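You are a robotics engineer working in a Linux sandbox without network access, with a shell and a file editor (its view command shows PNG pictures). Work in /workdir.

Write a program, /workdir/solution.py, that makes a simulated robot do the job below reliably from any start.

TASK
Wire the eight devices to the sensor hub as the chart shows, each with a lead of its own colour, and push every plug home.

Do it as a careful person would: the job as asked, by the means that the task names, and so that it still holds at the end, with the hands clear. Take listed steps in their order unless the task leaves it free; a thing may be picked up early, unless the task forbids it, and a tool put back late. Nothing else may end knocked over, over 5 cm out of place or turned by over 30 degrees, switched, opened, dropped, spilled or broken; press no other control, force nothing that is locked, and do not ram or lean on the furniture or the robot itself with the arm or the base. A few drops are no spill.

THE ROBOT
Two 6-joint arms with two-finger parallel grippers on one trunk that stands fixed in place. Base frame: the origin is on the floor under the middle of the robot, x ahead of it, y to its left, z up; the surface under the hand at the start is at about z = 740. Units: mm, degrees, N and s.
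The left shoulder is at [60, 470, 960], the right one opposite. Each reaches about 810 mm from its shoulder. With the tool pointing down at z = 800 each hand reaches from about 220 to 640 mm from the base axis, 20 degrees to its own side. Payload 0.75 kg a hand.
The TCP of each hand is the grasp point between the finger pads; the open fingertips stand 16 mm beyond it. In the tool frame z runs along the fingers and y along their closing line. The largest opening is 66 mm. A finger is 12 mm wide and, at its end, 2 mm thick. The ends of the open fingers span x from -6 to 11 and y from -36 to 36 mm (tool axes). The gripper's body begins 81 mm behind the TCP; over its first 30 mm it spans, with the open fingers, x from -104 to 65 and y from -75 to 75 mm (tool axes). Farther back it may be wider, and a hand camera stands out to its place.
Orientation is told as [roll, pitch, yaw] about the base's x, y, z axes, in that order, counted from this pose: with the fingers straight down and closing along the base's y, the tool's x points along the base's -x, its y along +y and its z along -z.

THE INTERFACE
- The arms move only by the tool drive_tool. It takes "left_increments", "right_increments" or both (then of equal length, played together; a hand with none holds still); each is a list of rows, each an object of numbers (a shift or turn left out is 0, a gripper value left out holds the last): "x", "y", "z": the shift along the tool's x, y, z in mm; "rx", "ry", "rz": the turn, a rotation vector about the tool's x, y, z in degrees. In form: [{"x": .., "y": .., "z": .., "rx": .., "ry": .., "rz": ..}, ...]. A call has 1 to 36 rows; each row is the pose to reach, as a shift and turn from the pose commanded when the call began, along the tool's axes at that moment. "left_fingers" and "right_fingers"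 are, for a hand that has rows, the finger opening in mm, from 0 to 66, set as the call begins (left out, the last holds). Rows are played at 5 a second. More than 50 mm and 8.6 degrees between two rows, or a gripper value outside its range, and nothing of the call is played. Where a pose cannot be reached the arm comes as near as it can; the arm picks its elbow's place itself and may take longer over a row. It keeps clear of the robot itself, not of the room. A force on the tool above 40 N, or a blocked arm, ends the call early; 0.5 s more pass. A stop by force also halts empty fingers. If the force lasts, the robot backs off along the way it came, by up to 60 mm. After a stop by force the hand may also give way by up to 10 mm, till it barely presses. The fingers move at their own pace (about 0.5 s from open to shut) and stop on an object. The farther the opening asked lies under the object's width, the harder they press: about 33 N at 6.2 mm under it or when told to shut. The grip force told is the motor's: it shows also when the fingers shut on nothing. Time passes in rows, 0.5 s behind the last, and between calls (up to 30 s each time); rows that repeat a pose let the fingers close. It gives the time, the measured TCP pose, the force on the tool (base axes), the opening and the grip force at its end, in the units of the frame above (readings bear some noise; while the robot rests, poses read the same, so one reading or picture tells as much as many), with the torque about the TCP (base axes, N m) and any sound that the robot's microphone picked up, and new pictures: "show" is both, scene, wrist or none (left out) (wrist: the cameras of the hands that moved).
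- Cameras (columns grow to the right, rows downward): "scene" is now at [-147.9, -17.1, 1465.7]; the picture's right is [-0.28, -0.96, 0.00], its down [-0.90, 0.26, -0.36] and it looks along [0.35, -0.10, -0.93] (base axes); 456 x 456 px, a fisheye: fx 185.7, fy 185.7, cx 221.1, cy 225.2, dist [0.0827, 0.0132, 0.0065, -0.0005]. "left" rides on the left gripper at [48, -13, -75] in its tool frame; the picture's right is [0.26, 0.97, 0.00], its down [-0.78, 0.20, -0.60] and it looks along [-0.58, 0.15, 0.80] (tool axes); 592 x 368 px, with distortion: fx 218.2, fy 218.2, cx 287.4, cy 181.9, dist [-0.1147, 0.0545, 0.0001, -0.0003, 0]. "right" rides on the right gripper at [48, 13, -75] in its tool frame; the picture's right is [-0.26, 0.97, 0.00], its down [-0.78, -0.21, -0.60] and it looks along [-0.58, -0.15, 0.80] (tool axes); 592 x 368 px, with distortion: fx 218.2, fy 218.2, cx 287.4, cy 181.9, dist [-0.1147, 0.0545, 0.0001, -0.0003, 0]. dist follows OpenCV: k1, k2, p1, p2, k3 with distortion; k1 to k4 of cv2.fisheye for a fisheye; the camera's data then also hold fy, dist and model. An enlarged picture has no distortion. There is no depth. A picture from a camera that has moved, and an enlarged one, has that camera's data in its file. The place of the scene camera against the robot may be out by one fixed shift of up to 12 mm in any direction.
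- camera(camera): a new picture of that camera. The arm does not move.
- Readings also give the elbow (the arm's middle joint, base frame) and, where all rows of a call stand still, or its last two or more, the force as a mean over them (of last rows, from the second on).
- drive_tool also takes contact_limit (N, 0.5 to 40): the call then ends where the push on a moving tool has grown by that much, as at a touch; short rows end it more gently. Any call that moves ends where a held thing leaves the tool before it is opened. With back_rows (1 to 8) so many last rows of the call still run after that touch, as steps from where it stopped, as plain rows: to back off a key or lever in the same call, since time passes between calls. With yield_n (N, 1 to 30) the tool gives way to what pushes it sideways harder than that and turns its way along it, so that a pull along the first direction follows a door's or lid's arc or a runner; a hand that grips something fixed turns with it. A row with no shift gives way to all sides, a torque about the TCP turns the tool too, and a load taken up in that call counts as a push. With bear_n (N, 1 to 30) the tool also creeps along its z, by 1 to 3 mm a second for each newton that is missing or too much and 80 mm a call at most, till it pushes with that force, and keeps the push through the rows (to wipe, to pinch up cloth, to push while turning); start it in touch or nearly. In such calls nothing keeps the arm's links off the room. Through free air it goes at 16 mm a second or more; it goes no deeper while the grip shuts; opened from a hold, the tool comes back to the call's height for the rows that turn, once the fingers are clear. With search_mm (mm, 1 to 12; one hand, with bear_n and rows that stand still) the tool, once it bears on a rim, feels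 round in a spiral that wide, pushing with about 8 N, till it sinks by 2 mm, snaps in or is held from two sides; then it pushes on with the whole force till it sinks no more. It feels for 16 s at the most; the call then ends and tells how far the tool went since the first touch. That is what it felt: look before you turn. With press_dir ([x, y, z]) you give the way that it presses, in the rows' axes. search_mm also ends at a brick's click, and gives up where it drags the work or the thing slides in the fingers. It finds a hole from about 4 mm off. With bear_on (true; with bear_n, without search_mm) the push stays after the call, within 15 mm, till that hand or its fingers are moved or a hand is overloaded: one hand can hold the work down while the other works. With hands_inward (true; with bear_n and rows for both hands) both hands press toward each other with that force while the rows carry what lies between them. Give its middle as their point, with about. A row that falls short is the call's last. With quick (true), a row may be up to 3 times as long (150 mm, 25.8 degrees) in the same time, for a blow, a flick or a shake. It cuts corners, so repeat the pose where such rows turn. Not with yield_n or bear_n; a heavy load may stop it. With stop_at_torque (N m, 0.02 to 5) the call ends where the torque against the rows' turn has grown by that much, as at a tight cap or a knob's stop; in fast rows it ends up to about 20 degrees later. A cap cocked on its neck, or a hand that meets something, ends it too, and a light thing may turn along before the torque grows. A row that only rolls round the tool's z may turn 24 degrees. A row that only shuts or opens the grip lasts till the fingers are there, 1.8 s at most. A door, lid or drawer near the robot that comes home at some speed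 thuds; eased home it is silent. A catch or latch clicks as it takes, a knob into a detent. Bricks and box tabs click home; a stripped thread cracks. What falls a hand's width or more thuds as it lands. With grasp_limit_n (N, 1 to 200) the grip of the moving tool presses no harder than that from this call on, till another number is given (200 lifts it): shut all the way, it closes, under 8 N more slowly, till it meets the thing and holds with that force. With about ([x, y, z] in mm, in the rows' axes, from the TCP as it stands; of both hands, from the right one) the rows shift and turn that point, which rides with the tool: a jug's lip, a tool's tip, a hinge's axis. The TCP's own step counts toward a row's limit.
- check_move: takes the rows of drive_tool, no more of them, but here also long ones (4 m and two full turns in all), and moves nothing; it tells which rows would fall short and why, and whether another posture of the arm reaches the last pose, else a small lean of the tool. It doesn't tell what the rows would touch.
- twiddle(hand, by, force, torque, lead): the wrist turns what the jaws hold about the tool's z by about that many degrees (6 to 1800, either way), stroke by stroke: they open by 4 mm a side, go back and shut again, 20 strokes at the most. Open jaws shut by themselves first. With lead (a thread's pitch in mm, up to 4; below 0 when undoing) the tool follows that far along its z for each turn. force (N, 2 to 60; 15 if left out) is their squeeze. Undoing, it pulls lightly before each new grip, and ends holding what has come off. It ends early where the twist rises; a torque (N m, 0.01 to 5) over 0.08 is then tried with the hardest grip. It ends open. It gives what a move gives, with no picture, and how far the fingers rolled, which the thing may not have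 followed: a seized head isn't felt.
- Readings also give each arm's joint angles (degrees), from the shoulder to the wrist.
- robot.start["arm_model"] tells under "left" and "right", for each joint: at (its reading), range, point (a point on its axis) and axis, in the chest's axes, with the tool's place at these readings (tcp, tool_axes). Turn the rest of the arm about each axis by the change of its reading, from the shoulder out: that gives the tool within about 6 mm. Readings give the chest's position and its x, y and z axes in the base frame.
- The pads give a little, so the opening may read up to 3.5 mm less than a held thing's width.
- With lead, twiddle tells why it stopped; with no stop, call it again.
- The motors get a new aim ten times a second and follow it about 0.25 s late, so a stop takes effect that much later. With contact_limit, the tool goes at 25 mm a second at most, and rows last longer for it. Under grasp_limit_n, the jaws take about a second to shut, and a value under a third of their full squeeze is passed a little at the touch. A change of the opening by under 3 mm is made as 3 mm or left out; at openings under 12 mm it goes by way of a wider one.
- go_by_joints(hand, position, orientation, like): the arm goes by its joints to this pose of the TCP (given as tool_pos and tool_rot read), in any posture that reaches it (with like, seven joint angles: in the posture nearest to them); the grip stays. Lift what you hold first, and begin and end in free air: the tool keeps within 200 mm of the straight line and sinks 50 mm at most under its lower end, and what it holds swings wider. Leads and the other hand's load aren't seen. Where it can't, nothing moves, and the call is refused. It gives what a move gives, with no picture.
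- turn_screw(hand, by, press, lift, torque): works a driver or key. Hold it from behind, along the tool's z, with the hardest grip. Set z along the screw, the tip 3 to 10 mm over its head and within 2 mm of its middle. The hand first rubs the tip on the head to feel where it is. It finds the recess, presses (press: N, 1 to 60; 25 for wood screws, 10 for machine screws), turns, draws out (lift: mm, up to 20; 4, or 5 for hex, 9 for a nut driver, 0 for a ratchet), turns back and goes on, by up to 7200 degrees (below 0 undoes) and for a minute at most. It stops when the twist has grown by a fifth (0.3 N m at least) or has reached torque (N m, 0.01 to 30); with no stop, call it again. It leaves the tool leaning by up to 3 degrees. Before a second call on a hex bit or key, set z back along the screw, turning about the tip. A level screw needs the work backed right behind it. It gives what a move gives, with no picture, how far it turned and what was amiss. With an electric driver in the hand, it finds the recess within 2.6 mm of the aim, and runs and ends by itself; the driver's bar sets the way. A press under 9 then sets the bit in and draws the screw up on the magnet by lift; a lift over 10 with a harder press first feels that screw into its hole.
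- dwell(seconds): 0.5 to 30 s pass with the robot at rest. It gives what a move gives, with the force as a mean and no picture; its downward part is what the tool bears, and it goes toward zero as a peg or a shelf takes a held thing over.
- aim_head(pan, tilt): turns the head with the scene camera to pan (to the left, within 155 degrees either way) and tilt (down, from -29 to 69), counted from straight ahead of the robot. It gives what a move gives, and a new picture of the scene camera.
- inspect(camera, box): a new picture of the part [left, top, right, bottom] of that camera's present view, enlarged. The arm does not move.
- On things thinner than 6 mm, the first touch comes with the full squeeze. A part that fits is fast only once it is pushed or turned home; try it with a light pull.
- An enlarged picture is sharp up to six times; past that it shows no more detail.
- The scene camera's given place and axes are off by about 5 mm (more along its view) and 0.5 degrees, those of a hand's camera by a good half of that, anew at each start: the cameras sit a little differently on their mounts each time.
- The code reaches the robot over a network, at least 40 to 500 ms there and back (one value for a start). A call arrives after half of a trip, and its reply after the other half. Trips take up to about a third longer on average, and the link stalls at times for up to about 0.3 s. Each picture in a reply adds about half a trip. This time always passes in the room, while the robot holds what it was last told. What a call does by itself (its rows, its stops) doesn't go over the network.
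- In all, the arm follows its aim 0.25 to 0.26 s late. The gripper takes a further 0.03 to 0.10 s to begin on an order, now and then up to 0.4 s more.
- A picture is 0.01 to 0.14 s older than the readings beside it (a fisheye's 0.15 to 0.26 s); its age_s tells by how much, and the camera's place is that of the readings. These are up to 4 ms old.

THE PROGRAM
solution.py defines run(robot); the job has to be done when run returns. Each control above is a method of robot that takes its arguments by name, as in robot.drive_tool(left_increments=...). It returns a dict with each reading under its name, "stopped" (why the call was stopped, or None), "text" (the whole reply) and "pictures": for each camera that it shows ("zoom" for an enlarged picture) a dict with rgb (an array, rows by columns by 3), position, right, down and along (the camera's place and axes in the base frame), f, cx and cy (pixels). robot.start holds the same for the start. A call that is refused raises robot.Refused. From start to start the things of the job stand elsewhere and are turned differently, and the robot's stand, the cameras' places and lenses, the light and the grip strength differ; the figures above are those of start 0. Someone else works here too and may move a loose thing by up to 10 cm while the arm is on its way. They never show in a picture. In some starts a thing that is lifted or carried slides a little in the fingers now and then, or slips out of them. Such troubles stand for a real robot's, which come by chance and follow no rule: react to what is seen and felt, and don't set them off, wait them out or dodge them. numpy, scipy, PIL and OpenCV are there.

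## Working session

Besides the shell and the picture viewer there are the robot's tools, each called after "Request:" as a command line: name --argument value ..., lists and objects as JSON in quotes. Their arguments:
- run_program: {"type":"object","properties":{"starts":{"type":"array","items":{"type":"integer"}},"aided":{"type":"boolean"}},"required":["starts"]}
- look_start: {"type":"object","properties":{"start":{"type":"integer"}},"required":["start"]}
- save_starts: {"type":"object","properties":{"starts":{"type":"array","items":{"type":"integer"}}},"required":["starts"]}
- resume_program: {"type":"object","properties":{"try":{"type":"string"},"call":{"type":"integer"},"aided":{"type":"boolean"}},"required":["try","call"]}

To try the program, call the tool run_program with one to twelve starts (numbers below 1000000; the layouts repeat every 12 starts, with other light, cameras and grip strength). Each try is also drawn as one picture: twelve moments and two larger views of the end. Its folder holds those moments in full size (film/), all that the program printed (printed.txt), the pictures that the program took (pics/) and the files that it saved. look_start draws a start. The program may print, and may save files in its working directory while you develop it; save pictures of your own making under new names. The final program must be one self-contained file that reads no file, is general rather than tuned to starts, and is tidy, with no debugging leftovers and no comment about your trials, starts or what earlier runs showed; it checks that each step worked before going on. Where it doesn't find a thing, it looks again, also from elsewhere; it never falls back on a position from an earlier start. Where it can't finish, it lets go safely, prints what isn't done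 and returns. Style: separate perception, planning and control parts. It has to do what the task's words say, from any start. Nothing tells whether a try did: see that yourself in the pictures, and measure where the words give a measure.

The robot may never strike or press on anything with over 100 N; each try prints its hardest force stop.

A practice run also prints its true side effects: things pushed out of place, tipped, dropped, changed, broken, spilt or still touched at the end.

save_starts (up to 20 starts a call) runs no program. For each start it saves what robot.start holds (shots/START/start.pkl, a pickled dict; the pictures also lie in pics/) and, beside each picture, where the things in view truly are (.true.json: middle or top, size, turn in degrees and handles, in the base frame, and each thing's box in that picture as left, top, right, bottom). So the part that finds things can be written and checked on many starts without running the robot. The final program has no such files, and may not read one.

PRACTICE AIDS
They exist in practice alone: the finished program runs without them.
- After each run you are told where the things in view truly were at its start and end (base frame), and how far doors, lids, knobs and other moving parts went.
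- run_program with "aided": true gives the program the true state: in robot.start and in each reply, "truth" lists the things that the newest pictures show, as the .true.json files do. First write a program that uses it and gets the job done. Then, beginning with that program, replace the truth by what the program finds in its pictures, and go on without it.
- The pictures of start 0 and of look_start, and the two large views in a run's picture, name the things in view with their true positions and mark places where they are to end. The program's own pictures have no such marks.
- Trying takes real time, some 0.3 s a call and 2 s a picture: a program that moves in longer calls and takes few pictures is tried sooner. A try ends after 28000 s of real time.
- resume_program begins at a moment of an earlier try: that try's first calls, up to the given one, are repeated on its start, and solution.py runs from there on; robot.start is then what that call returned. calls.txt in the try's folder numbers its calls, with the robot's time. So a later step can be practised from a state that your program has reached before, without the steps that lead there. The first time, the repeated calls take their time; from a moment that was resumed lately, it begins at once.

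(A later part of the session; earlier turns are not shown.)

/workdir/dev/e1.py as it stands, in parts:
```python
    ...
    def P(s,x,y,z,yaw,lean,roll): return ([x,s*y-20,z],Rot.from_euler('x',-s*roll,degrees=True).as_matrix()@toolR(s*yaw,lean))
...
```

```bash
mkdir -p /workdir/src; cd /workdir; cat > src/00_head.py <<'EOF'
"""Wires the eight devices to the sensor hub as the chart shows.

Lengths are in mm, angles in degrees, poses are 4x4 matrices. Unless said otherwise,
places are in the rack frame, which the head camera finds anew in every run: its origin
lies on the table under the middle of the rack's face, x points into the rack, z up.
"""
import copy
import itertools
import math
from dataclasses import dataclass

import cv2
import numpy as np
from scipy import ndimage
from scipy.optimize import least_squares, linear_sum_assignment
from scipy.spatial.transform import Rotation

# Dimensions of the equipment.
TABLE_Z = 740.0
SOCKET_Z = 42.0
DEVICE_Y = (405.0, 335.0, 265.0, 195.0, -195.0, -265.0, -335.0, -405.0)
PORT_Y = tuple(126.0 - 36.0 * k for k in range(8))
HOLE_RADIUS = 4.7
RING_RADIUS = 10.5

# A plug's outline as (place along its axis from the middle, radius); the tip is last.
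PLUG_OUTLINE = np.array([(-27.5, 3.0), (-16.6, 4.9), (-16.5, 6.0), (-15.0, 7.4), (6.3, 7.4),
                         (6.5, 6.9), (17.5, 6.9), (17.6, 4.0), (27.5, 4.0)])
PLUG_HALF = 27.5
PLUG_RADIUS = 7.4
SEAT_DEPTH = 10.0
CABLE_RADIUS = 2.2
CABLE_LENGTH = 395.0

X, Y, Z = np.eye(3)


class Trouble(Exception):
    """A step did not work out."""


EOF
cat > src/10_geometry.py <<'EOF'
# ======================================================================================
# Geometry
# ======================================================================================

def turn(vector):
    """Rotation matrix of a rotation vector in degrees."""
    return cv2.Rodrigues(np.radians(np.asarray(vector, float)))[0]


def turn_vector(matrix):
    return Rotation.from_matrix(matrix).as_rotvec(degrees=True)


def pose(position=(0, 0, 0), rotation=np.eye(3)):
    result = np.eye(4)
    result[:3, :3], result[:3, 3] = rotation, position
    return result


def small_pose(values):
    """Pose of three shifts and a rotation vector."""
    return pose(values[:3], turn(values[3:6]))


def inverse(frame):
    return pose(-frame[:3, :3].T @ frame[:3, 3], frame[:3, :3].T)


def apply(frame, points):
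    return np.asarray(points, float) @ frame[:3, :3].T + frame[:3, 3]


def shifted(frame, shift):
    return pose(frame[:3, 3] + shift, frame[:3, :3])


def difference(goal, frame):
    """Shift and rotation vector that lead from a pose to the goal."""
    return np.r_[goal[:3, 3] - frame[:3, 3], turn_vector(goal[:3, :3] @ frame[:3, :3].T)]


def unit(vectors):
    return vectors / np.maximum(np.linalg.norm(vectors, axis=-1, keepdims=True), 1e-9)


def wrap(angle):
    return (angle + 180.0) % 360.0 - 180.0


def direction(heading):
    angle = np.radians(heading)
    return np.stack([np.cos(angle), np.sin(angle), 0.0 * angle], -1)


FINGERS_DOWN = np.diag([-1.0, 1.0, -1.0])


def tool_rotation(heading=0.0, lean=0.0, roll=0.0):
    """Fingers down, leaning towards the heading and rolled about it."""
    return turn(heading * Z) @ turn(roll * X) @ turn(-lean * Y) @ FINGERS_DOWN


class Grid:
    """A raster on a plane: pixel (row, column) lies at corner + row * down + column * right."""

    def __init__(self, corner, down, right, shape):
        self.corner, self.down, self.right = (np.array(v, float) for v in (corner, down, right))
        self.shape = tuple(int(round(n)) for n in shape)

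    @classmethod
    def upright(cls, y, z, half_width, half_height, step, x=0.0):
        """On a plane parallel to the rack's face, as seen from the robot."""
        return cls((x, y + half_width, z + half_height), -step * Z, -step * Y,
                   (2 * half_height / step + 1, 2 * half_width / step + 1))

    @classmethod
    def level(cls, x, y, half_depth, half_width, step, z):
        """On a level plane, as seen from above."""
        return cls((x + half_depth, y + half_width, z), -step * X, -step * Y,
                   (2 * half_depth / step + 1, 2 * half_width / step + 1))

    def point(self, row, column):
        return self.corner + np.multiply.outer(row, self.down) + np.multiply.outer(column, self.right)

    def points(self):
        return self.point(*np.indices(self.shape))

    def pixel(self, points):
        offset = np.asarray(points) - self.corner
        return tuple(offset @ axis / (axis @ axis) for axis in (self.down, self.right))


class View:
    """A picture with the lens and the pose of its camera."""

    def __init__(self, picture):
        self.rgb = np.asarray(picture['rgb'])
        self.focal = np.array([picture['f'], picture.get('fy', picture['f'])], float)
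        self.centre = np.array([picture['cx'], picture['cy']], float)
        self.model, self.dist = picture.get('model'), picture.get('dist')
        axes = np.array([picture['right'], picture['down'], picture['along']], float).T
        self.pose = pose(picture['position'], Rotation.from_matrix(axes).as_matrix())

    @property
    def eye(self):
        return self.pose[:3, 3]

    def moved(self, frame):
        view = copy.copy(self)
        view.pose = frame @ self.pose
        return view

    def project(self, points):
        local = apply(inverse(self.pose), points)
        flat = local[..., :2] / np.maximum(local[..., 2:], 1e-3)
        square = (flat ** 2).sum(-1, keepdims=True)
        if self.model == 'fisheye':
            angle = np.arctan(np.sqrt(square))
            bent = angle * np.polyval([*self.dist[3::-1], 1.0], angle ** 2)
            flat = unit(flat) * bent
        elif self.dist is not None:
            k1, k2, p1, p2, k3 = self.dist
            square = np.minimum(square, 4.0)
            skew = np.array([p2, p1])
            flat = flat * (np.polyval([k3, k2, k1, 1.0], square) + 2 * flat @ skew[:, None]) + square * skew
        return flat * self.focal + self.centre

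    def rays(self, pixels):
        """Directions of sight in an enlarged picture, which has no distortion."""
        flat = (np.asarray(pixels, float) - self.centre) / self.focal
        return unit(np.concatenate([flat, np.ones_like(flat[..., :1])], -1) @ self.pose[:3, :3].T)

    def contains(self, pixels, margin=2):
        return ((pixels > margin) & (pixels < np.array(self.rgb.shape[1::-1]) - 1 - margin)).all(-1)

    def sample(self, points):
        """Colours at a raster of points, and which of them are in the picture."""
        pixels = self.project(points).astype(np.float32)
        return cv2.remap(self.rgb, pixels, None, cv2.INTER_CUBIC), self.contains(pixels)


def mosaic(views, grid):
    """The pictures laid onto a grid, later ones on top, and which part of it they cover."""
    points = grid.points()
    image, seen = np.zeros(grid.shape + (3,), np.uint8), np.zeros(grid.shape, bool)
    for view in views:
        colours, inside = view.sample(points)
        image[inside] = colours[inside]
        seen |= inside
    return image, seen


def peak(scores):
    """Row and column of the maximum to a fraction of a pixel, and its score (0 at the border)."""
    row, column = np.unravel_index(scores.argmax(), scores.shape)
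    if not (0 < row < scores.shape[0] - 1 and 0 < column < scores.shape[1] - 1):
        return row, column, 0.0

    def vertex(before, top, after):
        return (after - before) / (2 * (2 * top - before - after) + 1e-9)

    return (row + vertex(*scores[row - 1:row + 2, column]),
            column + vertex(*scores[row, column - 1:column + 2]), float(scores[row, column]))


def tone(image):
    """Brightness, compressed so that dark and light parts show alike contrast."""
    return np.sqrt(0.3 * image.max(-1) + 0.7 * image.min(-1) + 4.0).astype(np.float32)


def yellowness(colours):
    red, green, blue = np.moveaxis(np.asarray(colours, np.float32), -1, 0)
    return (np.minimum(red, 1.3 * green) - blue) / (red + 10.0)


def colour_name(colours):
    return 'yellow' if np.median(yellowness(colours)) > 0.4 else 'grey'


EOF
cat > src/20_rack.py <<'EOF'
# ======================================================================================
# Perception: the rack and the chart
# ======================================================================================

def socket_point(y):
    return np.array([0.0, y, SOCKET_Z])


def find_hub(view):
    """Rough pose of the rack in the base frame, from the row of white rings on the hub."""
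    step = 1.5
    grid = Grid.level(560, 0, 180, 420, step, TABLE_Z + SOCKET_Z)
    radii = np.hypot(*np.mgrid[-9:10, -9:10]) * step
    ring = ndimage.gaussian_filter(((radii > HOLE_RADIUS) & (radii < RING_RADIUS)).astype(np.float32), 0.7)
    rings = cv2.matchTemplate(np.pad(tone(view.sample(grid.points())[0]), 9, 'edge'), ring, cv2.TM_CCOEFF_NORMED)
    rings = ndimage.maximum_filter(rings, 3) + 0.1 * rings
    best = (0.0, None)
    for heading in np.arange(-15.0, 15.1, 1.0):
        along = direction(heading + 90)[:2] / step
        row = np.array([np.roll(rings, np.round(y * along).astype(int), (0, 1)) for y in PORT_Y])
        i, j, score = peak((row.mean(0) + row.min(0)) / 2)
        if score > best[0]:
            best = (score, pose(grid.point(i, j) - SOCKET_Z * Z, turn(heading * Z)))
    return best[1] if best[0] > 0.45 else None


def find_holes(view, reach):
    """(point, pixel) of each empty socket that shows within reach of where it is expected."""
    step, size = 0.25, 36
    radii = np.hypot(*np.mgrid[-size:size + 1, -size:size + 1]) * step
    disc = np.clip(2 * (radii - HOLE_RADIUS) + 0.5, 0, 1).astype(np.float32)
    found = []
    for y in DEVICE_Y + PORT_Y:
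        grid = Grid.upright(y, SOCKET_Z, size * step + reach, size * step + reach, step)
        image, inside = view.sample(grid.points())
        if inside.all():
            i, j, score = peak(cv2.matchTemplate(image.max(2).astype(np.float32), disc, cv2.TM_CCOEFF_NORMED))
            if score > 0.7:
                found.append((socket_point(y), view.project(grid.point(i + size, j + size))))
    return found


def fit_head(views, rough):
    """The transform that takes the head camera's views into the rack frame, fitted to the sockets."""
    start = inverse(rough)
    eye = pose(apply(start, views[0].eye))

    def frame(values):
        return eye @ small_pose(values) @ inverse(eye) @ start

    values = np.zeros(6)
    for reach in (9, 9, 4):
        holes = [(view, *hole) for view in views for hole in find_holes(view.moved(frame(values)), reach)]
        if len(holes) < 8:
            return None

        def errors(trial):
            misses = [view.moved(frame(trial)).project(point) - pixel for view, point, pixel in holes]
            return np.r_[np.ravel(misses) / 0.2, trial / (40, 40, 40, 0.4, 0.4, 3)]

        values = least_squares(errors, values, loss='soft_l1').x
    return frame(values) if len({point[1] for _, point, _ in holes}) >= 14 else None


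class Face:
    """The look of the rack's face, by which a hand camera finds its own place."""
    STEP = 0.5

    def __init__(self, views):
        self.grid = Grid.upright(0, SOCKET_Z + 20, 480, 75, self.STEP)
        self.texture = tone(mosaic(views, self.grid)[0])
        self.patches = [(y, SOCKET_Z + dz, width, height) for y in PORT_Y
                        for dz, width, height in ((0, 13, 13), (24, 12, 8), (36, 12, 8))]
        self.patches += [(y, SOCKET_Z, 9, 9) for y in DEVICE_Y]
        self.patches += [(y + dy, SOCKET_Z + dz, 10, 9) for y in DEVICE_Y for dy in (-19, 0, 19) for dz in (26, 43)]

    def _correlate(self, view, reach):
        image, inside = view.sample(self.grid.points())
        image, reach = tone(image), int(reach / self.STEP)
        for y, z, width, height in self.patches:
            point = np.array([0.0, y, z])
            i, j = (int(round(v)) for v in self.grid.pixel(point))
            a, b = int(height / self.STEP), int(width / self.STEP)
            patch = np.s_[i - a:i + a + 1, j - b:j + b + 1]
            if inside[patch].all() and unit(point - view.eye)[0] > 0.4:
                around = image[i - a - reach:i + a + reach + 1, j - b - reach:j + b + reach + 1]
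                yield point, cv2.matchTemplate(around, self.texture[patch], cv2.TM_CCOEFF_NORMED)

    def _offset(self, i, j, scores):
        middle = (len(scores) - 1) / 2
        return self.grid.point(i - middle, j - middle) - self.grid.corner

    def match(self, view):
        """Points of the face and the pixels at which the view shows them, or None."""
        votes = sum(ndimage.maximum_filter(np.maximum(scores - 0.55, 0), 9) for _, scores in self._correlate(view, 34))
        if np.isscalar(votes):
            return None
        eye = pose(view.eye)
        values = np.r_[-self._offset(*peak(ndimage.gaussian_filter(votes, 2))[:2], votes), 0, 0, 0]

        def placed(trial):
            return view.moved(eye @ small_pose(trial) @ inverse(eye))

        for reach, least in ((9, 0.7), (4, 0.8), (2, 0.85)):
            points, pixels = [], []
            for point, scores in self._correlate(placed(values), reach):
                i, j, score = peak(scores)
                if score > least:
                    points.append(point)
                    pixels.append(placed(values).project(point + self._offset(i, j, scores)))
            if len(points) < 6:
                return None
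            values = least_squares(
                lambda trial: np.r_[(placed(trial).project(points) - pixels).ravel() / 0.3, trial[:3] / 30, trial[3:] / 8],
                values, loss='soft_l1').x
        good = np.linalg.norm(placed(values).project(points) - pixels, axis=1) < 0.7
        return (np.array(points)[good], np.array(pixels)[good]) if good.sum() >= 6 else None


EOF
cat > dev/mk.sh <<'EOF'
#!/bin/bash
# mk.sh [extra files]: builds solution.py (and /tmp/sol.py for offline tests)
cd /workdir; cat src/*.py > /tmp/sol.py; cat src/*.py "$@" > solution.py
EOF
chmod +x dev/mk.sh; cat src/*.py > /tmp/sol.py
cat > dev/a1.py <<'EOF'
import sys,pickle,time; sys.path.insert(0,'/tmp')
from sol import *
np.set_printoptions(suppress=True,linewidth=200,precision=2)
D={}
for s in(13,14,15,16):
    L=pickle.load(open(f'runs/015_start{s}/log.pkl','rb'))
    V=[View(r['pictures']['zoom']) for n,k,r in L if n=='inspect']
    t=time.time(); rough=find_hub(V[0]); t1=time.time(); H=fit_head(V[1:3],rough); t2=time.time()
    print(s,difference(rough,np.eye(4)),difference(inverse(H),np.eye(4)),round(t1-t,1),round(t2-t1,1))
    F=Face([v.moved(H) for v in V[1:3]])
    for h in('left','right'):
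        ob=[]
        for n,k,r in L[1:]:
            if h in r['pictures'] and n=='drive_tool':
                v=View(r['pictures'][h]); m=F.match(v.moved(H)); ob.append((r,m))
        print(h,[m and len(m[0]) for r,m in ob],round(time.time()-t2,1)); D[s,h]=(L[0][2]['arm_model'][h],H,ob)
pickle.dump(D,open('/tmp/cal.pkl','wb'))
print({k:v for k,v in r['pictures'][h].items() if k!='rgb'})
for s in range(12):
    L=pickle.load(open(f'runs/004_start{s}/log.pkl','rb')); V=[View(r['pictures']['zoom']) for r in L[3:6]]
    rough=find_hub(V[0]); H=fit_head(V[1:3],rough); print(s,difference(rough,np.eye(4)),difference(inverse(H),np.eye(4)))
EOF
python3 dev/a1.py
```

```text
13 [551.18 -27.8  740.     0.     0.     0.  ] [539.39 -27.74 751.55   0.23   0.     0.33] 0.1 0.4
left [12, 10, 17, 12, 14, 15, 23, 17, 9, 30] 5.4
right [19, 16, 20, 16, 9, 27, 13, 10, 16, 11] 10.9
14 [560.58 -28.84 740.     0.     0.     0.  ] [548.29 -28.98 751.94   0.13   0.    -0.13] 0.1 0.4
left [9, None, 16, 15, 10, 18, 16, 17, 7, 13] 6.1
right [14, 18, 16, 14, 9, 12, 8, None, 15, 10] 11.6
15 [557.35 -27.29 740.     0.     0.     0.  ] [546.81 -27.48 750.2    0.13   0.     0.08] 0.1 0.6
left [9, 11, 17, 12, 19, 20, 21, 14, 12, 30] 6.3
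right [20, 18, 22, 16, 9, 27, 13, 10, 19, 9] 11.9
16 [542.1  -20.79 740.     0.     0.     0.  ] [541.99 -21.26 739.26   0.15   0.     0.15] 0.1 0.4
left [12, 9, 18, 9, 14, 15, 19, 18, 9, 23] 5.6
right [14, 19, 17, 16, 12, 14, None, 6, 15, 11] 11.5
{'position': array([ 413.5, -189.9,  878.3]), 'right': array([0.23, 0.97, 0.11]), 'down': array([ 0.45, -0.21,  0.87]), 'along': array([ 0.86, -0.15, -0.49]), 'f': 218.2, 'cx': 287.4, 'cy': 181.9, 'fy': 218.2, 'dist': array([-0.11,  0.05,  0.  , -0.  ,  0.  ]), 'model': 'radial', 'age_s': 0.042}
0 [554.52 -37.54 740.     0.     0.     0.  ] [542.31 -37.39 751.91   0.18   0.    -0.01]
1 [560.18 -12.48 740.     0.     0.    -1.  ] [547.85 -12.62 751.79   0.71  -0.     0.05]
2 [567.05 -17.24 740.     0.     0.     0.  ] [554.91 -17.53 751.42   0.2    0.     0.39]
3 [556.12 -37.3  740.     0.     0.     1.  ] [545.75 -37.42 749.69  -0.43  -0.     0.1 ]
4 [550.53 -24.22 740.     0.     0.    -1.  ] [549.05 -24.45 740.66   0.57  -0.    -0.07]
5 [534.92 -29.7  740.     0.     0.     0.  ] [532.8  -30.19 740.98   0.02   0.     0.18]
6 [557.22 -27.57 740.     0.     0.     0.  ] [548.84 -27.61 747.83   0.33   0.     0.34]
7 [565.21 -30.34 740.     0.     0.     0.  ] [550.56 -30.32 754.21   0.11   0.     0.19]
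8 [573.23 -30.87 740.     0.     0.     0.  ] [549.02 -30.19 763.76   0.18   0.     0.03]
9 [557.28 -30.4  740.     0.     0.     0.  ] [551.85 -30.39 744.73   0.09   0.     0.11]
10 [562.36 -28.48 740.     0.     0.     0.  ] [549.78 -28.72 751.21  -0.15   0.     0.3 ]
11 [551.45 -27.65 740.     0.     0.     0.  ] [534.49 -27.39 757.16   0.41   0.     0.07]
```

```bash
cd /workdir; cat > src/15_arm.py <<'EOF'
class Kinematics:
    """An arm's six joints as its readings tell them, in the base frame."""

    def __init__(self, model, chest):
        self.used = [j for j, axis in enumerate(model['axis']) if np.any(axis)]
        self.home, self.limits = (np.array(model[key], float)[self.used] for key in ('at', 'range'))
        self.points = apply(chest, np.array(model['point'])[self.used])
        self.axes = unit(np.array(model['axis'], float)[self.used]) @ chest[:3, :3].T
        axes = Rotation.from_matrix(np.array(model['tool_axes']).T).as_matrix()
        self.tool = chest @ pose(model['tcp'], axes)

    def chain(self, joints):
        """The tool's pose, and a point and the axis of each joint."""
        frame, points, axes = np.eye(4), [], []
        for point, axis, angle in zip(self.points, self.axes, joints - self.home):
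            points.append(apply(frame, point))
            axes.append(frame[:3, :3] @ axis)
            rotation = turn(axis * angle)
            frame = frame @ pose(point - rotation @ point, rotation)
        return frame @ self.tool, np.array(points), np.array(axes)

    def forward(self, joints):
        return self.chain(joints)[0]

    def jacobian(self, joints):
        """Shift and turn of the tool for a degree of each joint."""
        tool, points, axes = self.chain(joints)
        return np.c_[np.radians(np.cross(axes, tool[:3, 3] - points)), axes].T

    def solve(self, goal, joints):
        """The joint angles near the given ones that reach the goal, or None."""
        for _ in range(80):
            step = np.linalg.solve(self.jacobian(joints), difference(goal, self.forward(joints)))
            largest = np.abs(step).max()
            joints = joints + step * min(1.0, 10.0 / max(largest, 1e-9))
            if largest < 1e-3:
                return joints
        return None

    def loads(self, joints):
        """The lever with which the weight beyond each joint turns it, as a part of the upper arm's length."""
        tool, points, axes = self.chain(joints)
        hand = apply(tool, (0, 0, -110))
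        middles = np.array([hand, (points[2] + hand) / 2, (points[3] + hand) / 2, hand, hand, hand])
        return (np.cross(middles - points, -Z) * axes).sum(1) / np.linalg.norm(self.points[2] - self.points[1])


class Calibration:
    """Where a hand truly is in the rack frame for given joint readings.

    The readings are out by an offset and a sag of each joint. These, the camera's seat on
    the hand and the place of the base are fitted to what the hand's camera sees of the rack.
    """
    SPREAD = np.r_[[2.0] * 6, [1.0] * 6, [3.0] * 3, [0.3] * 3, 12, 12, 1.0, 0.1, 0.1, 1.0]

    def __init__(self, kinematics, base, mount):
        self.kinematics, self.given_base, self.given_mount = kinematics, base, mount
        self.sights = []
        self._set(np.zeros(len(self.SPREAD)))

    def _set(self, values):
        self.values, self.offset, self.sag = values, values[:6], values[6:12]
        self.mount = self.given_mount @ small_pose(values[12:18])
        self.base = small_pose(values[18:]) @ self.given_base

    def _errors(self, joints):
        return self.offset + self.sag * self.kinematics.loads(joints)

    def tool(self, joints):
        return self.base @ self.kinematics.forward(joints + self._errors(joints))

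    def joints(self, tool, near):
        """The joint readings at which the hand has this true pose, or None."""
        true = self.kinematics.solve(inverse(self.base) @ tool, near + self._errors(near))
        return None if true is None else true - self._errors(true - self._errors(true))

    def place(self, view, joints):
        """The view of the hand's camera at these joint readings, in the rack frame."""
        given = self.kinematics.forward(joints) @ self.given_mount
        return view.moved(self.tool(joints) @ self.mount @ inverse(given))

    def add(self, view, joints, points, pixels):
        self.sights.append((view, joints, points, pixels))

        def errors(values):
            self._set(values)
            misses = [(self.place(v, q).project(p) - uv).ravel() / 0.6 for v, q, p, uv in self.sights]
            return np.concatenate(misses + [values / self.SPREAD])

        self._set(least_squares(errors, self.values, loss='soft_l1', x_scale=self.SPREAD).x)


EOF
cat src/*.py > /tmp/sol.py
cat > dev/a2.py <<'EOF'
import sys,pickle,time; sys.path.insert(0,'/tmp')
from sol import *
np.set_printoptions(suppress=True,linewidth=200,precision=1)
D=pickle.load(open('/tmp/cal.pkl','rb'))
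def tool(r,h): return pose(r[h+'_tool_pos'],Rotation.from_euler('xyz',r[h+'_tool_rot'],degrees=True).as_matrix()@FINGERS_DOWN)
for (s,h),(A,H,ob) in D.items():
    K=Kinematics(A,pose((0,0,960.1))); S=[]; fe=[]
    for r,m in ob:
        q0=np.array(r[h+'_joint angles'])[K.used]; T=tool(r,h); fe.append(difference(T,K.forward(q0))); q=K.solve(T,q0); v=View(r['pictures'][h]); mount=inverse(T)@v.pose
        if m: S.append((v,q,*m))
    C=Calibration(K,H,mount); t=time.time()
    C.sights=S[:-1]; C.add(*S[-1])
    print(s,h,'fk',np.abs(fe).max(0),C.values,round(time.time()-t,1))
    def res(C):
        out=[]
        for v,q,p,uv in S:
            w=C.place(v,q); e=w.project(p)-uv; out.append(np.sqrt((e**2).sum(1).mean()))
        return np.array(out)
    print('   rms px',res(C))
    C2=Calibration(K,H,mount); sub=[S[i] for i in((0,3,4,5) if h=='left' else (-1,0,2,-3))]; C2.sights=sub[:-1]; C2.add(*sub[-1]); print('   sub   ',res(C2),np.abs([difference(C.tool(q),C2.tool(q)) for v,q,p,uv in S]).max(0))
EOF
python3 dev/a2.py
```

```text
13 left fk [0.4 0.6 0.7 0.1 0.1 0.1] [ 0.3 -1.3  1.2 -1.6  0.7 -0.9 -0.   0.4 -0.7  0.4 -0.3 -0.  -0.9  0.9  2.4 -0.4  0.   0.1 -1.9 -0.5  1.9  0.8 -0.  -0. ] 2.5
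   rms px [0.4 0.3 0.3 0.4 0.2 0.3 0.3 0.3 0.4 0.2]
   sub    [0.3 1.4 1.6 0.3 0.2 0.2 1.4 0.8 0.6 2.2] [3.7 1.9 2.5 0.6 0.1 0.3]
13 right fk [0.5 0.5 0.8 0.1 0.1 0.1] [ 0.5 -1.2  0.5 -1.2  0.9 -0.4  0.   0.3 -0.1 -0.5 -1.  -0.  -2.2  1.5 -1.9 -0.1 -0.1 -0.   0.7  0.9  2.4  0.   0.1  0.1] 1.5
   rms px [0.2 0.3 0.2 0.2 0.3 0.2 0.3 0.2 0.3 0.4]
   sub    [0.2 0.8 0.2 0.4 0.5 0.7 0.3 0.2 0.7 0.3] [0.5 0.4 0.7 0.1 0.1 0.1]
14 left fk [0.6 0.6 0.5 0.1 0.1 0.1] [ 1.4 -1.2  0.7 -5.   0.6 -0.3  0.   0.4 -0.3  0.2 -0.5 -0.   0.8 -2.2 -3.9 -0.3  0.1  0.1  5.1 -5.   0.7  0.8  0.  -0.4] 2.1
   rms px [0.3 0.2 0.2 0.3 0.2 0.3 0.2 0.3 0.3]
   sub    [0.2 2.8 0.8 0.3 0.3 0.3 0.8 1.5 2. ] [4.  0.9 1.3 0.7 0.6 0.5]
14 right fk [0.4 0.3 0.4 0.1 0.1 0.1] [-0.2 -1.5  0.4  0.2  1.1 -3.7  0.   0.4 -0.3 -0.6 -0.4 -0.   2.9  1.3  1.7 -0.1  0.1  0.   4.6  2.1  0.5 -0.   0.   0.1] 1.4
   rms px [0.2 0.3 0.3 0.2 0.3 0.2 0.2 0.2 0.3]
   sub    [0.2 0.5 0.2 0.7 0.8 0.3 0.2 1.3 0.2] [2.6 1.  0.3 0.1 0.1 0.1]
15 left fk [0.7 0.4 0.9 0.1 0.1 0.1] [-1.6 -1.7  0.3  4.9  0.8  1.2  0.   0.5 -0.1  0.2 -1.5 -0.   2.9 -1.2  1.9 -0.3  0.2  0.1  2.4  4.9  1.2  0.1  0.  -0.1] 2.4
   rms px [0.3 0.2 0.2 0.3 0.3 0.2 0.2 0.2 0.4 0.2]
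   sub    [0.2 0.7 1.1 0.3 0.2 0.2 1.1 0.3 0.6 0.8] [0.9 1.1 1.5 0.1 0.2 0.1]
15 right fk [0.4 0.4 0.6 0.1 0.1 0.1] [ 0.1 -1.1 -0.2 -0.5  2.6 -2.  -0.   0.3  0.5 -0.6 -0.9 -0.   2.   2.6  2.2  0.1 -0.3 -0.3  8.3  3.   1.3 -0.   0.   0.2] 2.3
   rms px [0.3 0.3 0.2 0.2 0.3 0.2 0.2 0.3 0.3 0.3]
   sub    [0.1 0.9 0.2 0.9 0.7 0.7 1.  0.2 1.2 0.2] [1.7 0.5 1.4 0.2 0.3 0.1]
16 left fk [0.4 0.8 0.7 0.1 0.1 0.1] [-0.2 -0.2 -0.2 -0.3  1.6 -2.4  0.   0.1  0.3  0.4  0.  -0.   3.7  2.   3.8 -0.4  0.2  0.1  0.4  4.5  0.   0.   0.  -0.2] 2.1
   rms px [0.3 0.3 0.2 0.3 0.2 0.3 0.3 0.3 0.3 0.3]
   sub    [0.3 1.8 2.6 0.2 0.2 0.2 0.8 1.  0.5 0.4] [3.5 1.3 1.7 0.1 0.2 0.1]
16 right fk [0.4 0.4 0.3 0.1 0.1 0.1] [ 1.4  0.5  0.1 -2.5 -2.  -1.7 -0.  -0.1 -0.5 -0.6  0.7 -0.  -0.1 -1.8  1.6  0.1  0.  -0.  -6.2  4.5 -0.6  0.1  0.  -0.3] 1.3
   rms px [0.3 0.4 0.2 0.3 0.3 0.2 0.2 0.2 0.4]
   sub    [0.3 0.4 0.2 0.5 1.2 0.4 0.2 0.8 0.3] [1.5 0.8 0.7 0.1 0.1 0.1]
```

```bash
cd /workdir; cat > dev/a3.py <<'EOF'
import sys,pickle,time; sys.path.insert(0,'/tmp')
from sol import *
out=[]
for s in(13,16):
    L=pickle.load(open(f'runs/015_start{s}/log.pkl','rb'))
    V=[View(r['pictures']['zoom']) for n,k,r in L if n=='inspect']
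    H=fit_head(V[1:3],find_hub(V[0])); V=[v.moved(H) for v in V]
    out.append(mosaic([V[0],V[1],V[2],V[5]],Grid.upright(0,270,450,160,.7,x=95))[0])
    out.append(mosaic(V[1:3],Grid.upright(0,62,450,50,.7))[0])
cv2.imwrite('/tmp/m.png',np.vstack(out)[...,::-1])
EOF
python3 dev/a3.py
```

```text
(no output)
```

View /tmp/m.png

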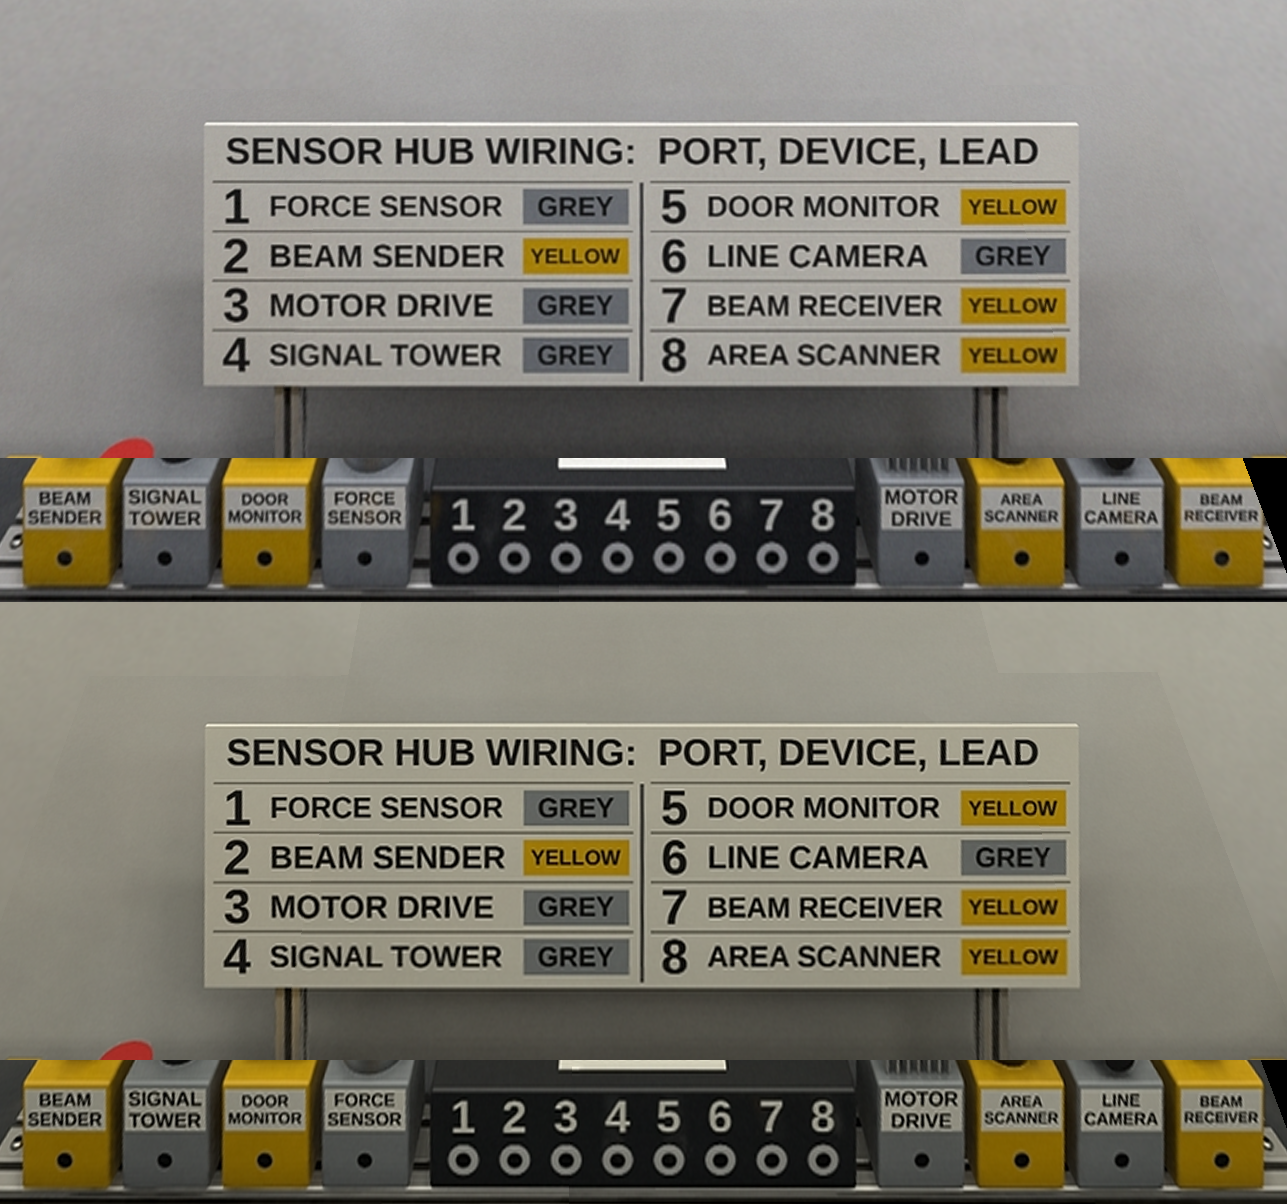

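```bash
cd /workdir; cat >> src/20_rack.py <<'EOF'
@dataclass
class Link:
    """One row of the chart: the places of a device's socket and of its port, and the lead's colour."""
    device: float
    port: float
    colour: str

    def __str__(self):
        return (f'the {self.colour} lead from device {DEVICE_Y.index(self.device) + 1} from the left '
                f'to port {PORT_Y.index(self.port) + 1}')


CHART_X = 95.0
CHART_CELLS = [(y, z) for y in (177.0, -130.0) for z in (286.0, 251.0, 216.0, 181.5)]
LABEL_LINES_Z = (84.0, 70.0)


def text_strip(views, grid, height=20):
    """The line of dark text on a grid, cut to its extent and scaled to a fixed height."""
    image = tone(mosaic(views, grid)[0])
    ink, paper = np.percentile(image, (4, 85))
    dark = image < (ink + paper) / 2
    labels, _ = ndimage.label(dark)
    dark &= ~np.isin(labels, np.r_[labels[0], labels[-1]])
    rows, columns = np.nonzero(dark)
    if len(rows) < 50:
        raise Trouble('a name cannot be read')
    cut = image[rows.min():rows.max() + 1, columns.min():columns.max() + 1]
    return cv2.resize(np.clip((paper - cut) / (paper - ink), 0, 1), (height * cut.shape[1] // len(cut), height))


def read_chart(views):
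    """Finds each device's label among the chart's rows, which run from port 1 to port 8."""
    def signature(strip):
        strip = ndimage.gaussian_filter(cv2.resize(strip, (220, 20)), (1.2, 2.2))
        return unit((strip - strip.mean()).ravel())

    rows = [signature(text_strip(views, Grid.upright(y, z, 90, 14, 0.5, CHART_X))) for y, z in CHART_CELLS]
    labels = []
    for y in DEVICE_Y:
        first, second = (text_strip(views, Grid.upright(y, z, 27.5, 7.5, 0.25)) for z in LABEL_LINES_Z)
        labels.append(signature(np.hstack([first, np.zeros((20, 9)), second])))
    likeness = np.array(labels) @ np.array(rows).T
    devices, ports = linear_sum_assignment(-likeness)
    if likeness[devices, ports].mean() < 0.55:
        raise Trouble('the labels do not match the chart')
    links = []
    for device, port in zip(devices, ports):
        y, z = CHART_CELLS[port]
        chip = mosaic(views, Grid.upright(y - 130, z, 30, 9, 1.0, CHART_X))[0]
        links.append(Link(DEVICE_Y[device], PORT_Y[port], colour_name(chip)))
    return links


EOF
cat src/*.py > /tmp/sol.py
cat > dev/a3.py <<'EOF'
import sys,pickle,time; sys.path.insert(0,'/tmp')
import sol; from sol import *
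np.set_printoptions(suppress=True,linewidth=200,precision=2)
def lsa(m):
    a,b=linear_sum_assignment(m); d=-m[a,b]; m2=-m.copy(); m2[a,b]=-1; print(b+1,d,(d-m2.max(1)).min().round(2),end=' '); return a,b
sol.linear_sum_assignment=lsa
for f in [f'runs/015_start{s}/log.pkl' for s in(13,14,15,16)]+[f'runs/004_start{s}/log.pkl' for s in range(12)]:
    L=pickle.load(open(f,'rb'))
    V=[View(r['pictures']['zoom']) for n,k,r in L if n=='inspect']
    H=fit_head(V[1:3],find_hub(V[0])); V=[v.moved(H) for v in V]
    print(''.join(l.colour[0] for l in read_chart([V[0]]+V[5:]+V[1:3])))
EOF
python3 dev/a3.py
```

```text
[2 4 5 1 3 8 6 7] [0.78 0.86 0.87 0.88 0.91 0.76 0.75 0.71] 0.45 ygyggygy
[2 4 5 1 3 8 6 7] [0.79 0.86 0.68 0.83 0.77 0.79 0.86 0.47] 0.24 ygyggygy
[2 4 5 1 3 8 6 7] [0.82 0.93 0.41 0.8  0.93 0.75 0.88 0.71] 0.16 ygyggygy
[2 4 5 1 3 8 6 7] [0.74 0.88 0.53 0.78 0.81 0.73 0.75 0.7 ] 0.3 ygyggygyTraceback (most recent call last):
  File "/workdir/dev/a3.py", line 9, in <module>
    V=[View(r['pictures']['zoom']) for n,k,r in L if n=='inspect']
                                       ^^^^^
ValueError: too many values to unpack (expected 3)
```

```bash
cd /workdir; python3 - <<'EOF'
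import re
p='src/20_rack.py'; s=open(p).read()
s=s.replace("""    image = tone(mosaic(views, grid)[0])
    ink, paper = np.percentile(image, (4, 85))
    dark = image < (ink + paper) / 2
""","""    image = mosaic(views, grid)[0].max(2).astype(np.float32)
    ink, paper = np.percentile(image, (4, 85))
    dark = image < 0.6 * ink + 0.4 * paper
""")
open(p,'w').write(s)
p='dev/a3.py'; s=open(p).read()
s=s.replace("V=[View(r['pictures']['zoom']) for n,k,r in L if n=='inspect']","L=[r[2] if isinstance(r,tuple) else r for r in L]; V=[View(r['pictures']['zoom']) for r in L if 'zoom' in r['pictures']]")
open(p,'w').write(s)
EOF
cat src/*.py > /tmp/sol.py; python3 dev/a3.py
```

```text
[2 4 5 1 3 8 6 7] [0.76 0.74 0.81 0.83 0.92 0.77 0.69 0.74] 0.47 ygyggygy
[2 4 5 1 3 8 6 7] [0.77 0.93 0.77 0.89 0.93 0.81 0.88 0.51] 0.27 ygyggygy
[2 4 5 1 3 8 6 7] [0.85 0.91 0.58 0.76 0.92 0.76 0.91 0.71] 0.33 ygyggygy
[2 4 5 1 3 8 6 7] [0.62 0.91 0.55 0.84 0.82 0.77 0.73 0.73] 0.3 ygyggygy
[2 4 5 1 3 8 6 7] [0.88 0.93 0.82 0.85 0.77 0.79 0.65 0.04] -0.23 ygyggygy
[2 4 5 1 3 8 6 7] [0.82 0.91 0.84 0.85 0.91 0.8  0.87 0.34] 0.1 ygyggygy
[2 4 5 1 3 8 6 7] [0.85 0.81 0.72 0.81 0.89 0.82 0.85 0.64] 0.37 ygyggygy
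[2 4 5 1 3 8 6 7] [0.86 0.82 0.87 0.87 0.93 0.84 0.85 0.45] 0.29 ygyggygy
[2 4 5 1 3 8 6 7] [0.87 0.77 0.84 0.85 0.88 0.73 0.72 0.73] 0.45 ygyggygy
[2 4 5 1 3 8 6 7] [0.76 0.75 0.84 0.77 0.9  0.83 0.89 0.3 ] 0.05 ygyggygy
[2 4 5 1 3 8 6 7] [0.73 0.92 0.86 0.86 0.78 0.67 0.89 0.66] 0.38 ygyggygy
[2 4 5 1 3 8 6 7] [0.84 0.93 0.74 0.84 0.9  0.78 0.9  0.75] 0.49 ygyggygy
[2 4 5 1 3 8 6 7] [0.88 0.95 0.86 0.83 0.89 0.73 0.89 0.77] 0.44 ygyggygy
[2 4 5 1 3 8 6 7] [0.85 0.87 0.8  0.65 0.91 0.63 0.86 0.52] 0.27 ygyggygy
[2 4 5 1 3 8 6 7] [0.78 0.89 0.86 0.91 0.92 0.88 0.9  0.56] 0.34 ygyggygy
[2 4 5 1 3 8 6 7] [0.88 0.9  0.85 0.91 0.9  0.82 0.9  0.66] 0.4 ygyggygy
```

```bash
cd /workdir; cat > src/25_leads.py <<'EOF'
# ======================================================================================
# Perception: the leads on the table
# ======================================================================================

@dataclass(eq=False)
class Plug:
    """A plug's middle and the unit vector towards its tip."""
    centre: np.ndarray
    axis: np.ndarray
    score: float = 1.0
    socket: float = None

    @classmethod
    def seated(cls, y):
        return cls(socket_point(y) + (SEAT_DEPTH - PLUG_HALF) * X, X, socket=y)

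    @property
    def heading(self):
        return math.degrees(math.atan2(self.axis[1], self.axis[0]))

    def at(self, along):
        return self.centre + np.multiply.outer(along, self.axis)

    def moved(self, frame):
        return Plug(apply(frame, self.centre), frame[:3, :3] @ self.axis, self.score)


@dataclass(eq=False)
class Lead:
    colour: str
    plugs: list
    link: Link = None
    cable: np.ndarray = None
    seen: bool = True

    def loose(self):
        return [plug for plug in self.plugs if plug.socket is None]


def plug_radius(along):
    return np.interp(along, *PLUG_OUTLINE.T, left=CABLE_RADIUS, right=0.0)


class TableMap:
    """The table in front of the rack as seen from above."""
    STEP = 1.5
    RIDGE_ANGLES = 18
    HIDDEN_BEFORE_X = -298.0

    def __init__(self, views):
        self.grid = Grid.level(-165, 0, 195, 530, self.STEP, PLUG_RADIUS)
        fine = Grid(self.grid.point(-0.25, -0.25), self.grid.down / 2, self.grid.right / 2, 2 * np.array(self.grid.shape))
        image, seen = mosaic(views, fine)
        self.image = cv2.resize(image, self.grid.shape[::-1], interpolation=cv2.INTER_AREA)
        self.seen = seen[::2, ::2] & (self.grid.points()[..., 0] > self.HIDDEN_BEFORE_X)
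        self.eye = views[0].eye
        self.light = np.log(self.image.max(2) + 12.0).astype(np.float32)
        self.light[~seen[::2, ::2]] = np.median(self.light[self.seen])
        self.yellow = yellowness(self.image)
        self.ridges = self._ridges()

    def _kernel_axes(self, heading, size):
        x, y = -np.mgrid[-size:size + 1, -size:size + 1] * self.STEP
        cos, sin = direction(heading)[:2]
        return x * cos + y * sin, y * cos - x * sin

    def _ridges(self):
        """For each colour and direction, how much each place looks like a piece of cable (0 to 1)."""
        table = cv2.morphologyEx(cv2.medianBlur(self.light, 5), cv2.MORPH_OPEN, np.ones((17, 17), np.uint8))
        table = cv2.blur(table, (17, 17))
        yellow = np.clip((self.yellow - 0.2) / 0.3, 0, 1)
        layers = {'yellow': yellow, 'grey': np.clip((self.light - table - 0.08) / 0.3, 0, 1) * (1 - yellow)}
        ridges = {colour: [] for colour in layers}
        for heading in np.arange(self.RIDGE_ANGLES) * 180 / self.RIDGE_ANGLES:
            along, across = self._kernel_axes(heading, 7)
            middle, *sides = (np.exp(-(along / 5.5) ** 2 - ((across - t) / 1.2) ** 2) for t in (0, -4.5, 4.5))
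            for colour, layer in layers.items():
                core, left, right = (cv2.filter2D(layer, -1, k / k.sum()) for k in (middle, *sides))
                ridges[colour].append(core - 0.45 * np.minimum(left, right) - 0.25 * np.maximum(left, right))
        return {colour: np.clip(np.array(stack) / 0.75, 0, 1) for colour, stack in ridges.items()}

    def plugs(self):
        """Whatever looks like a loose plug, by colour. A doubtful one is listed both ways round."""
        light = self.light - self.light.mean()
        headings, scores = np.arange(0, 360, 10), []
        for heading in headings:
            along, across = self._kernel_axes(heading, 29)
            inside = np.clip((plug_radius(along) - np.abs(across)) / self.STEP + 0.5, 0, 1) * (along < PLUG_HALF)
            weight = (np.abs(across) < 13) * (np.abs(along + 3) < 37) * np.where((along > 6.5) & (inside > 0), 0.6, 1.0)
            shape = inside - (inside * weight).sum() / weight.sum()
            spread = cv2.filter2D(light ** 2, -1, weight) - cv2.filter2D(light, -1, weight) ** 2 / weight.sum()
            norm = np.sqrt((shape ** 2 * weight).sum() * (np.maximum(spread, 0) + weight.sum() * 0.05 ** 2))
            scores.append(cv2.filter2D(light, -1, shape * weight) / norm)
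        scores = np.array(scores)
        tops = (scores == ndimage.maximum_filter(scores, (7, 11, 11), mode=('wrap', 'nearest', 'nearest'))) & (scores > 0.45)
        found = {'yellow': [], 'grey': []}
        for k, i, j in sorted(zip(*np.nonzero(tops)), key=lambda index: -scores[index]):
            before, top, after = scores[[k - 1, k, (k + 1) % len(headings)], i, j]
            heading = headings[k] + 5 * (after - before) / (2 * top - before - after + 1e-9)
            plug = Plug(self.grid.point(i, j), direction(heading), float(top))
            body = plug.at(np.arange(-14, 5, 2.0))
            rows, columns = np.round(self.grid.pixel(body)).astype(int)
            on_map = rows.min() >= 0 and rows.max() < self.grid.shape[0] and 0 <= columns.min() <= columns.max() < self.grid.shape[1]
            if on_map and plug.at(np.array([-20, 20]))[:, 0].max() < -5 and self.seen[rows, columns].all():
                found[colour_name(self.image[rows, columns])].append(plug)
        return {colour: plugs[:20] for colour, plugs in found.items()}

    def _rear(self, plug):
        """Where on the map the cable leaves a plug, and its heading there."""
        points = plug.at(np.array([-PLUG_HALF, -PLUG_HALF - 5]))
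        sight = points - self.eye
        points = self.eye + sight * (PLUG_RADIUS - self.eye[2]) / sight[:, 2:]
        dx, dy, _ = points[1] - points[0]
        return points[0], math.degrees(math.atan2(dy, dx))

    def follow(self, plug, colour, others):
        """Follows the cable from a plug: for each of the other plugs, the cost and course of the best way there."""
        stride, width = 4.0, 500
        bends = np.array([0, -4, 4, -9, 9, -16, 16, -26, 26.0])
        start, heading = self._rear(plug)
        places = start + np.outer([0, -1.5, 1.5, -3, 3], direction(heading + 90))
        headings, turning, costs = np.full(5, heading), np.zeros(5), np.zeros(5)
        ends = [self._rear(other) for other in others]
        end_places, end_headings = np.array([e[0] for e in ends]), np.array([e[1] for e in ends]) + 180
        length = CABLE_LENGTH + (30 if plug.socket is not None else 0)
        best, history = [(np.inf, 0, 0)] * len(others), []
        for count in range(int(1.2 * length / stride)):
            parents = np.repeat(np.arange(len(places)), len(bends))
            bend = np.tile(bends, len(places))
            headings = headings[parents] + bend
            places = places[parents] + stride * direction(headings)
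            rows, columns = (np.clip(np.round(v).astype(int), 0, n - 1) for v, n in zip(self.grid.pixel(places), self.grid.shape))
            layer = np.round(headings * self.RIDGE_ANGLES / 180).astype(int) % self.RIDGE_ANGLES
            missing = np.where(self.seen[rows, columns], (1 - self.ridges[colour][layer, rows, columns]) ** 2, 0.15)
            costs = costs[parents] + missing + (bend / 35) ** 2 + ((bend - turning[parents]) / 30) ** 2
            order = np.argsort(costs)
            cells = ((rows // 2) * 1000 + columns // 2) * 100 + np.round(headings % 360 / 12).astype(int)
            keep = order[np.sort(np.unique(cells[order], return_index=True)[1])[:width]]
            places, headings, turning, costs = places[keep], headings[keep], bend[keep], costs[keep]
            history.append((places, parents[keep]))
            if count * stride > 0.7 * length:
                arrival = (costs[:, None] + (np.linalg.norm(places[:, None] - end_places, axis=2) / 4) ** 2
                           + (wrap(headings[:, None] - end_headings) / 25) ** 2 + ((count * stride - length) / 20) ** 2)
                best = [min(old, (column.min(), count, column.argmin())) for old, column in zip(best, arrival.T)]
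        ways = []
        for cost, count, index in best:
            course = []
            for places, parents in history[count::-1]:
                course.append(places[index])
                index = parents[index]
            ways.append((cost, np.array(course[::-1])))
        return ways


def overlapping(first, second):
    along = np.linspace(-14, 14, 8)
    return np.linalg.norm(first.at(along)[:, None] - second.at(along), axis=2).min() < 7


def identify_leads(table, known):
    """The leads with a loose plug, as they lie now.

    Each is given the plugs that the cable's course, their look and their last known places
    (if the lead is among the known ones) fit best, no plug being given twice.
    """
    unseen_cost, worst_cable = 40.0, 45.0
    result = []
    for colour, plugs in table.plugs().items():
        leads = [lead for lead in known if lead.colour == colour and lead.loose()]
        if not leads:
            continue
        plugs = plugs[:sum(len(lead.loose()) for lead in leads) + 8]
        ways = {}
        for plug in plugs + [p for lead in leads for p in lead.plugs if p is not None and p.socket is not None]:
            ways.update(((plug, other), way) for other, way in zip(plugs, table.follow(plug, colour, plugs)))
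        result.append((leads, plugs, ways))
    return result


EOF
cat src/*.py > /tmp/sol.py
cat > dev/a4.py <<'EOF'
import sys,pickle,time; sys.path.insert(0,'/tmp')
import sol; from sol import *
np.set_printoptions(suppress=True,linewidth=200,precision=2)
out=[]
for s in map(int,sys.argv[1:]):
    L=pickle.load(open(f'runs/004_start{s}/log.pkl','rb'))
    V=[View(r['pictures']['zoom']) for r in L if 'zoom' in r['pictures']]
    H=fit_head(V[1:3],find_hub(V[0])); V=[v.moved(H) for v in V]
    t=time.time(); T=TableMap(V); t1=time.time(); P=T.plugs(); t2=time.time()
    im=cv2.resize(T.image,None,fx=2,fy=2,interpolation=cv2.INTER_CUBIC)[...,::-1].copy()
    px=lambda p:(np.stack(T.grid.pixel(p)[::-1],-1)*2+.5).astype(np.int32)
    for c,ps in P.items():
        ps=ps[:16]; print(s,c,np.array([p.score for p in ps])); o=[]
        for k,p in enumerate(ps):
            W=T.follow(p,c,ps); j=np.argsort([w[0] for w in W]); o.append(f'{k}>{j[0]}:{W[j[0]][0]:.0f}/{W[j[1]][0]:.0f}L{len(W[j[0]][1])*4}')
            if W[j[0]][0]<30:
                cv2.arrowedLine(im,tuple(px(p.centre)),tuple(px(p.at(27.5))),(0,0,255),1); cv2.polylines(im,[px(W[j[0]][1])],False,(255,0,0)); cv2.putText(im,str(k),tuple(px(p.at(32.))),0,.4,(0,255,0))
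        print('   ',' '.join(o[:10]))
    print(round(t1-t,1),round(t2-t1,1),round(time.time()-t2,1))
    out.append(im)
cv2.imwrite('/tmp/m.png',np.vstack(out))
EOF
python3 dev/a4.py 2 4 9
```

```text
2 yellow [0.91 0.89 0.89 0.89 0.87 0.86 0.86 0.84 0.82 0.82 0.82 0.82 0.82 0.81 0.8  0.8 ]
    0>2:3/10L408 1>12:1315/1790L440 2>0:3/7L404 3>10:1393/1540L400 4>10:1489/1507L388 5>2:2491/2590L296 6>13:1478/1683L284 7>9:2941/3044L284 8>15:2609/2832L284 9>9:2726/3039L284
2 grey [0.91 0.88 0.87 0.86 0.83 0.83 0.82 0.81 0.81 0.8  0.79 0.78 0.77 0.76 0.75 0.75]
    0>0:1877/2746L324 1>8:1563/1807L440 2>3:3/32L404 3>2:4/33L404 4>12:53/152L396 5>7:995/1333L312 6>7:2694/2788L284 7>7:1877/2423L284 8>7:749/938L348 9>12:85/235L288
1.2 1.0 3.5
4 yellow [0.89 0.88 0.86 0.85 0.83 0.83 0.82 0.82 0.81 0.81 0.81 0.81 0.79 0.79 0.77 0.77]
    0>1:1599/2102L320 1>3:8/37L424 2>1:1578/1911L348 3>1:1598/1802L316 4>4:2051/2317L284 5>4:1618/2108L288 6>2:1643/1649L352 7>2:1253/1458L428 8>10:2459/2575L288 9>10:1010/1663L284
4 grey [0.85 0.83 0.83 0.82 0.8  0.8  0.79 0.79 0.77 0.76 0.76 0.75 0.74 0.74 0.7  0.7 ]
    0>7:1436/1973L288 1>7:2296/2451L388 2>3:4/35L408 3>2:3/33L408 4>12:5/36L416 5>7:1312/1439L472 6>12:20/73L444 7>1:1880/2011L344 8>15:127/133L360 9>15:118/138L440
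1.1 1.0 3.7
9 yellow [0.87 0.83 0.82 0.81 0.81 0.81 0.8  0.8  0.8  0.79 0.78 0.78 0.78 0.77 0.77 0.76]
    0>7:1974/2425L284 1>2:1647/2060L308 2>8:2594/2618L408 3>8:3/37L412 4>5:4/34L412 5>4:4/38L412 6>6:2819/3531L288 7>0:2055/2200L308 8>3:3/36L412 9>10:1524/1857L284
9 grey [0.84 0.83 0.82 0.82 0.79 0.78 0.77 0.77 0.76 0.76 0.76 0.75 0.74 0.74 0.74 0.73]
    0>1:3/30L400 1>0:4/30L404 2>4:2000/2391L304 3>7:1624/2086L304 4>2:2564/3180L288 5>8:54/81L444 6>9:6/37L420 7>3:1885/2421L300 8>15:384/602L284 9>6:4/37L420
1.1 1.1 3.6
```

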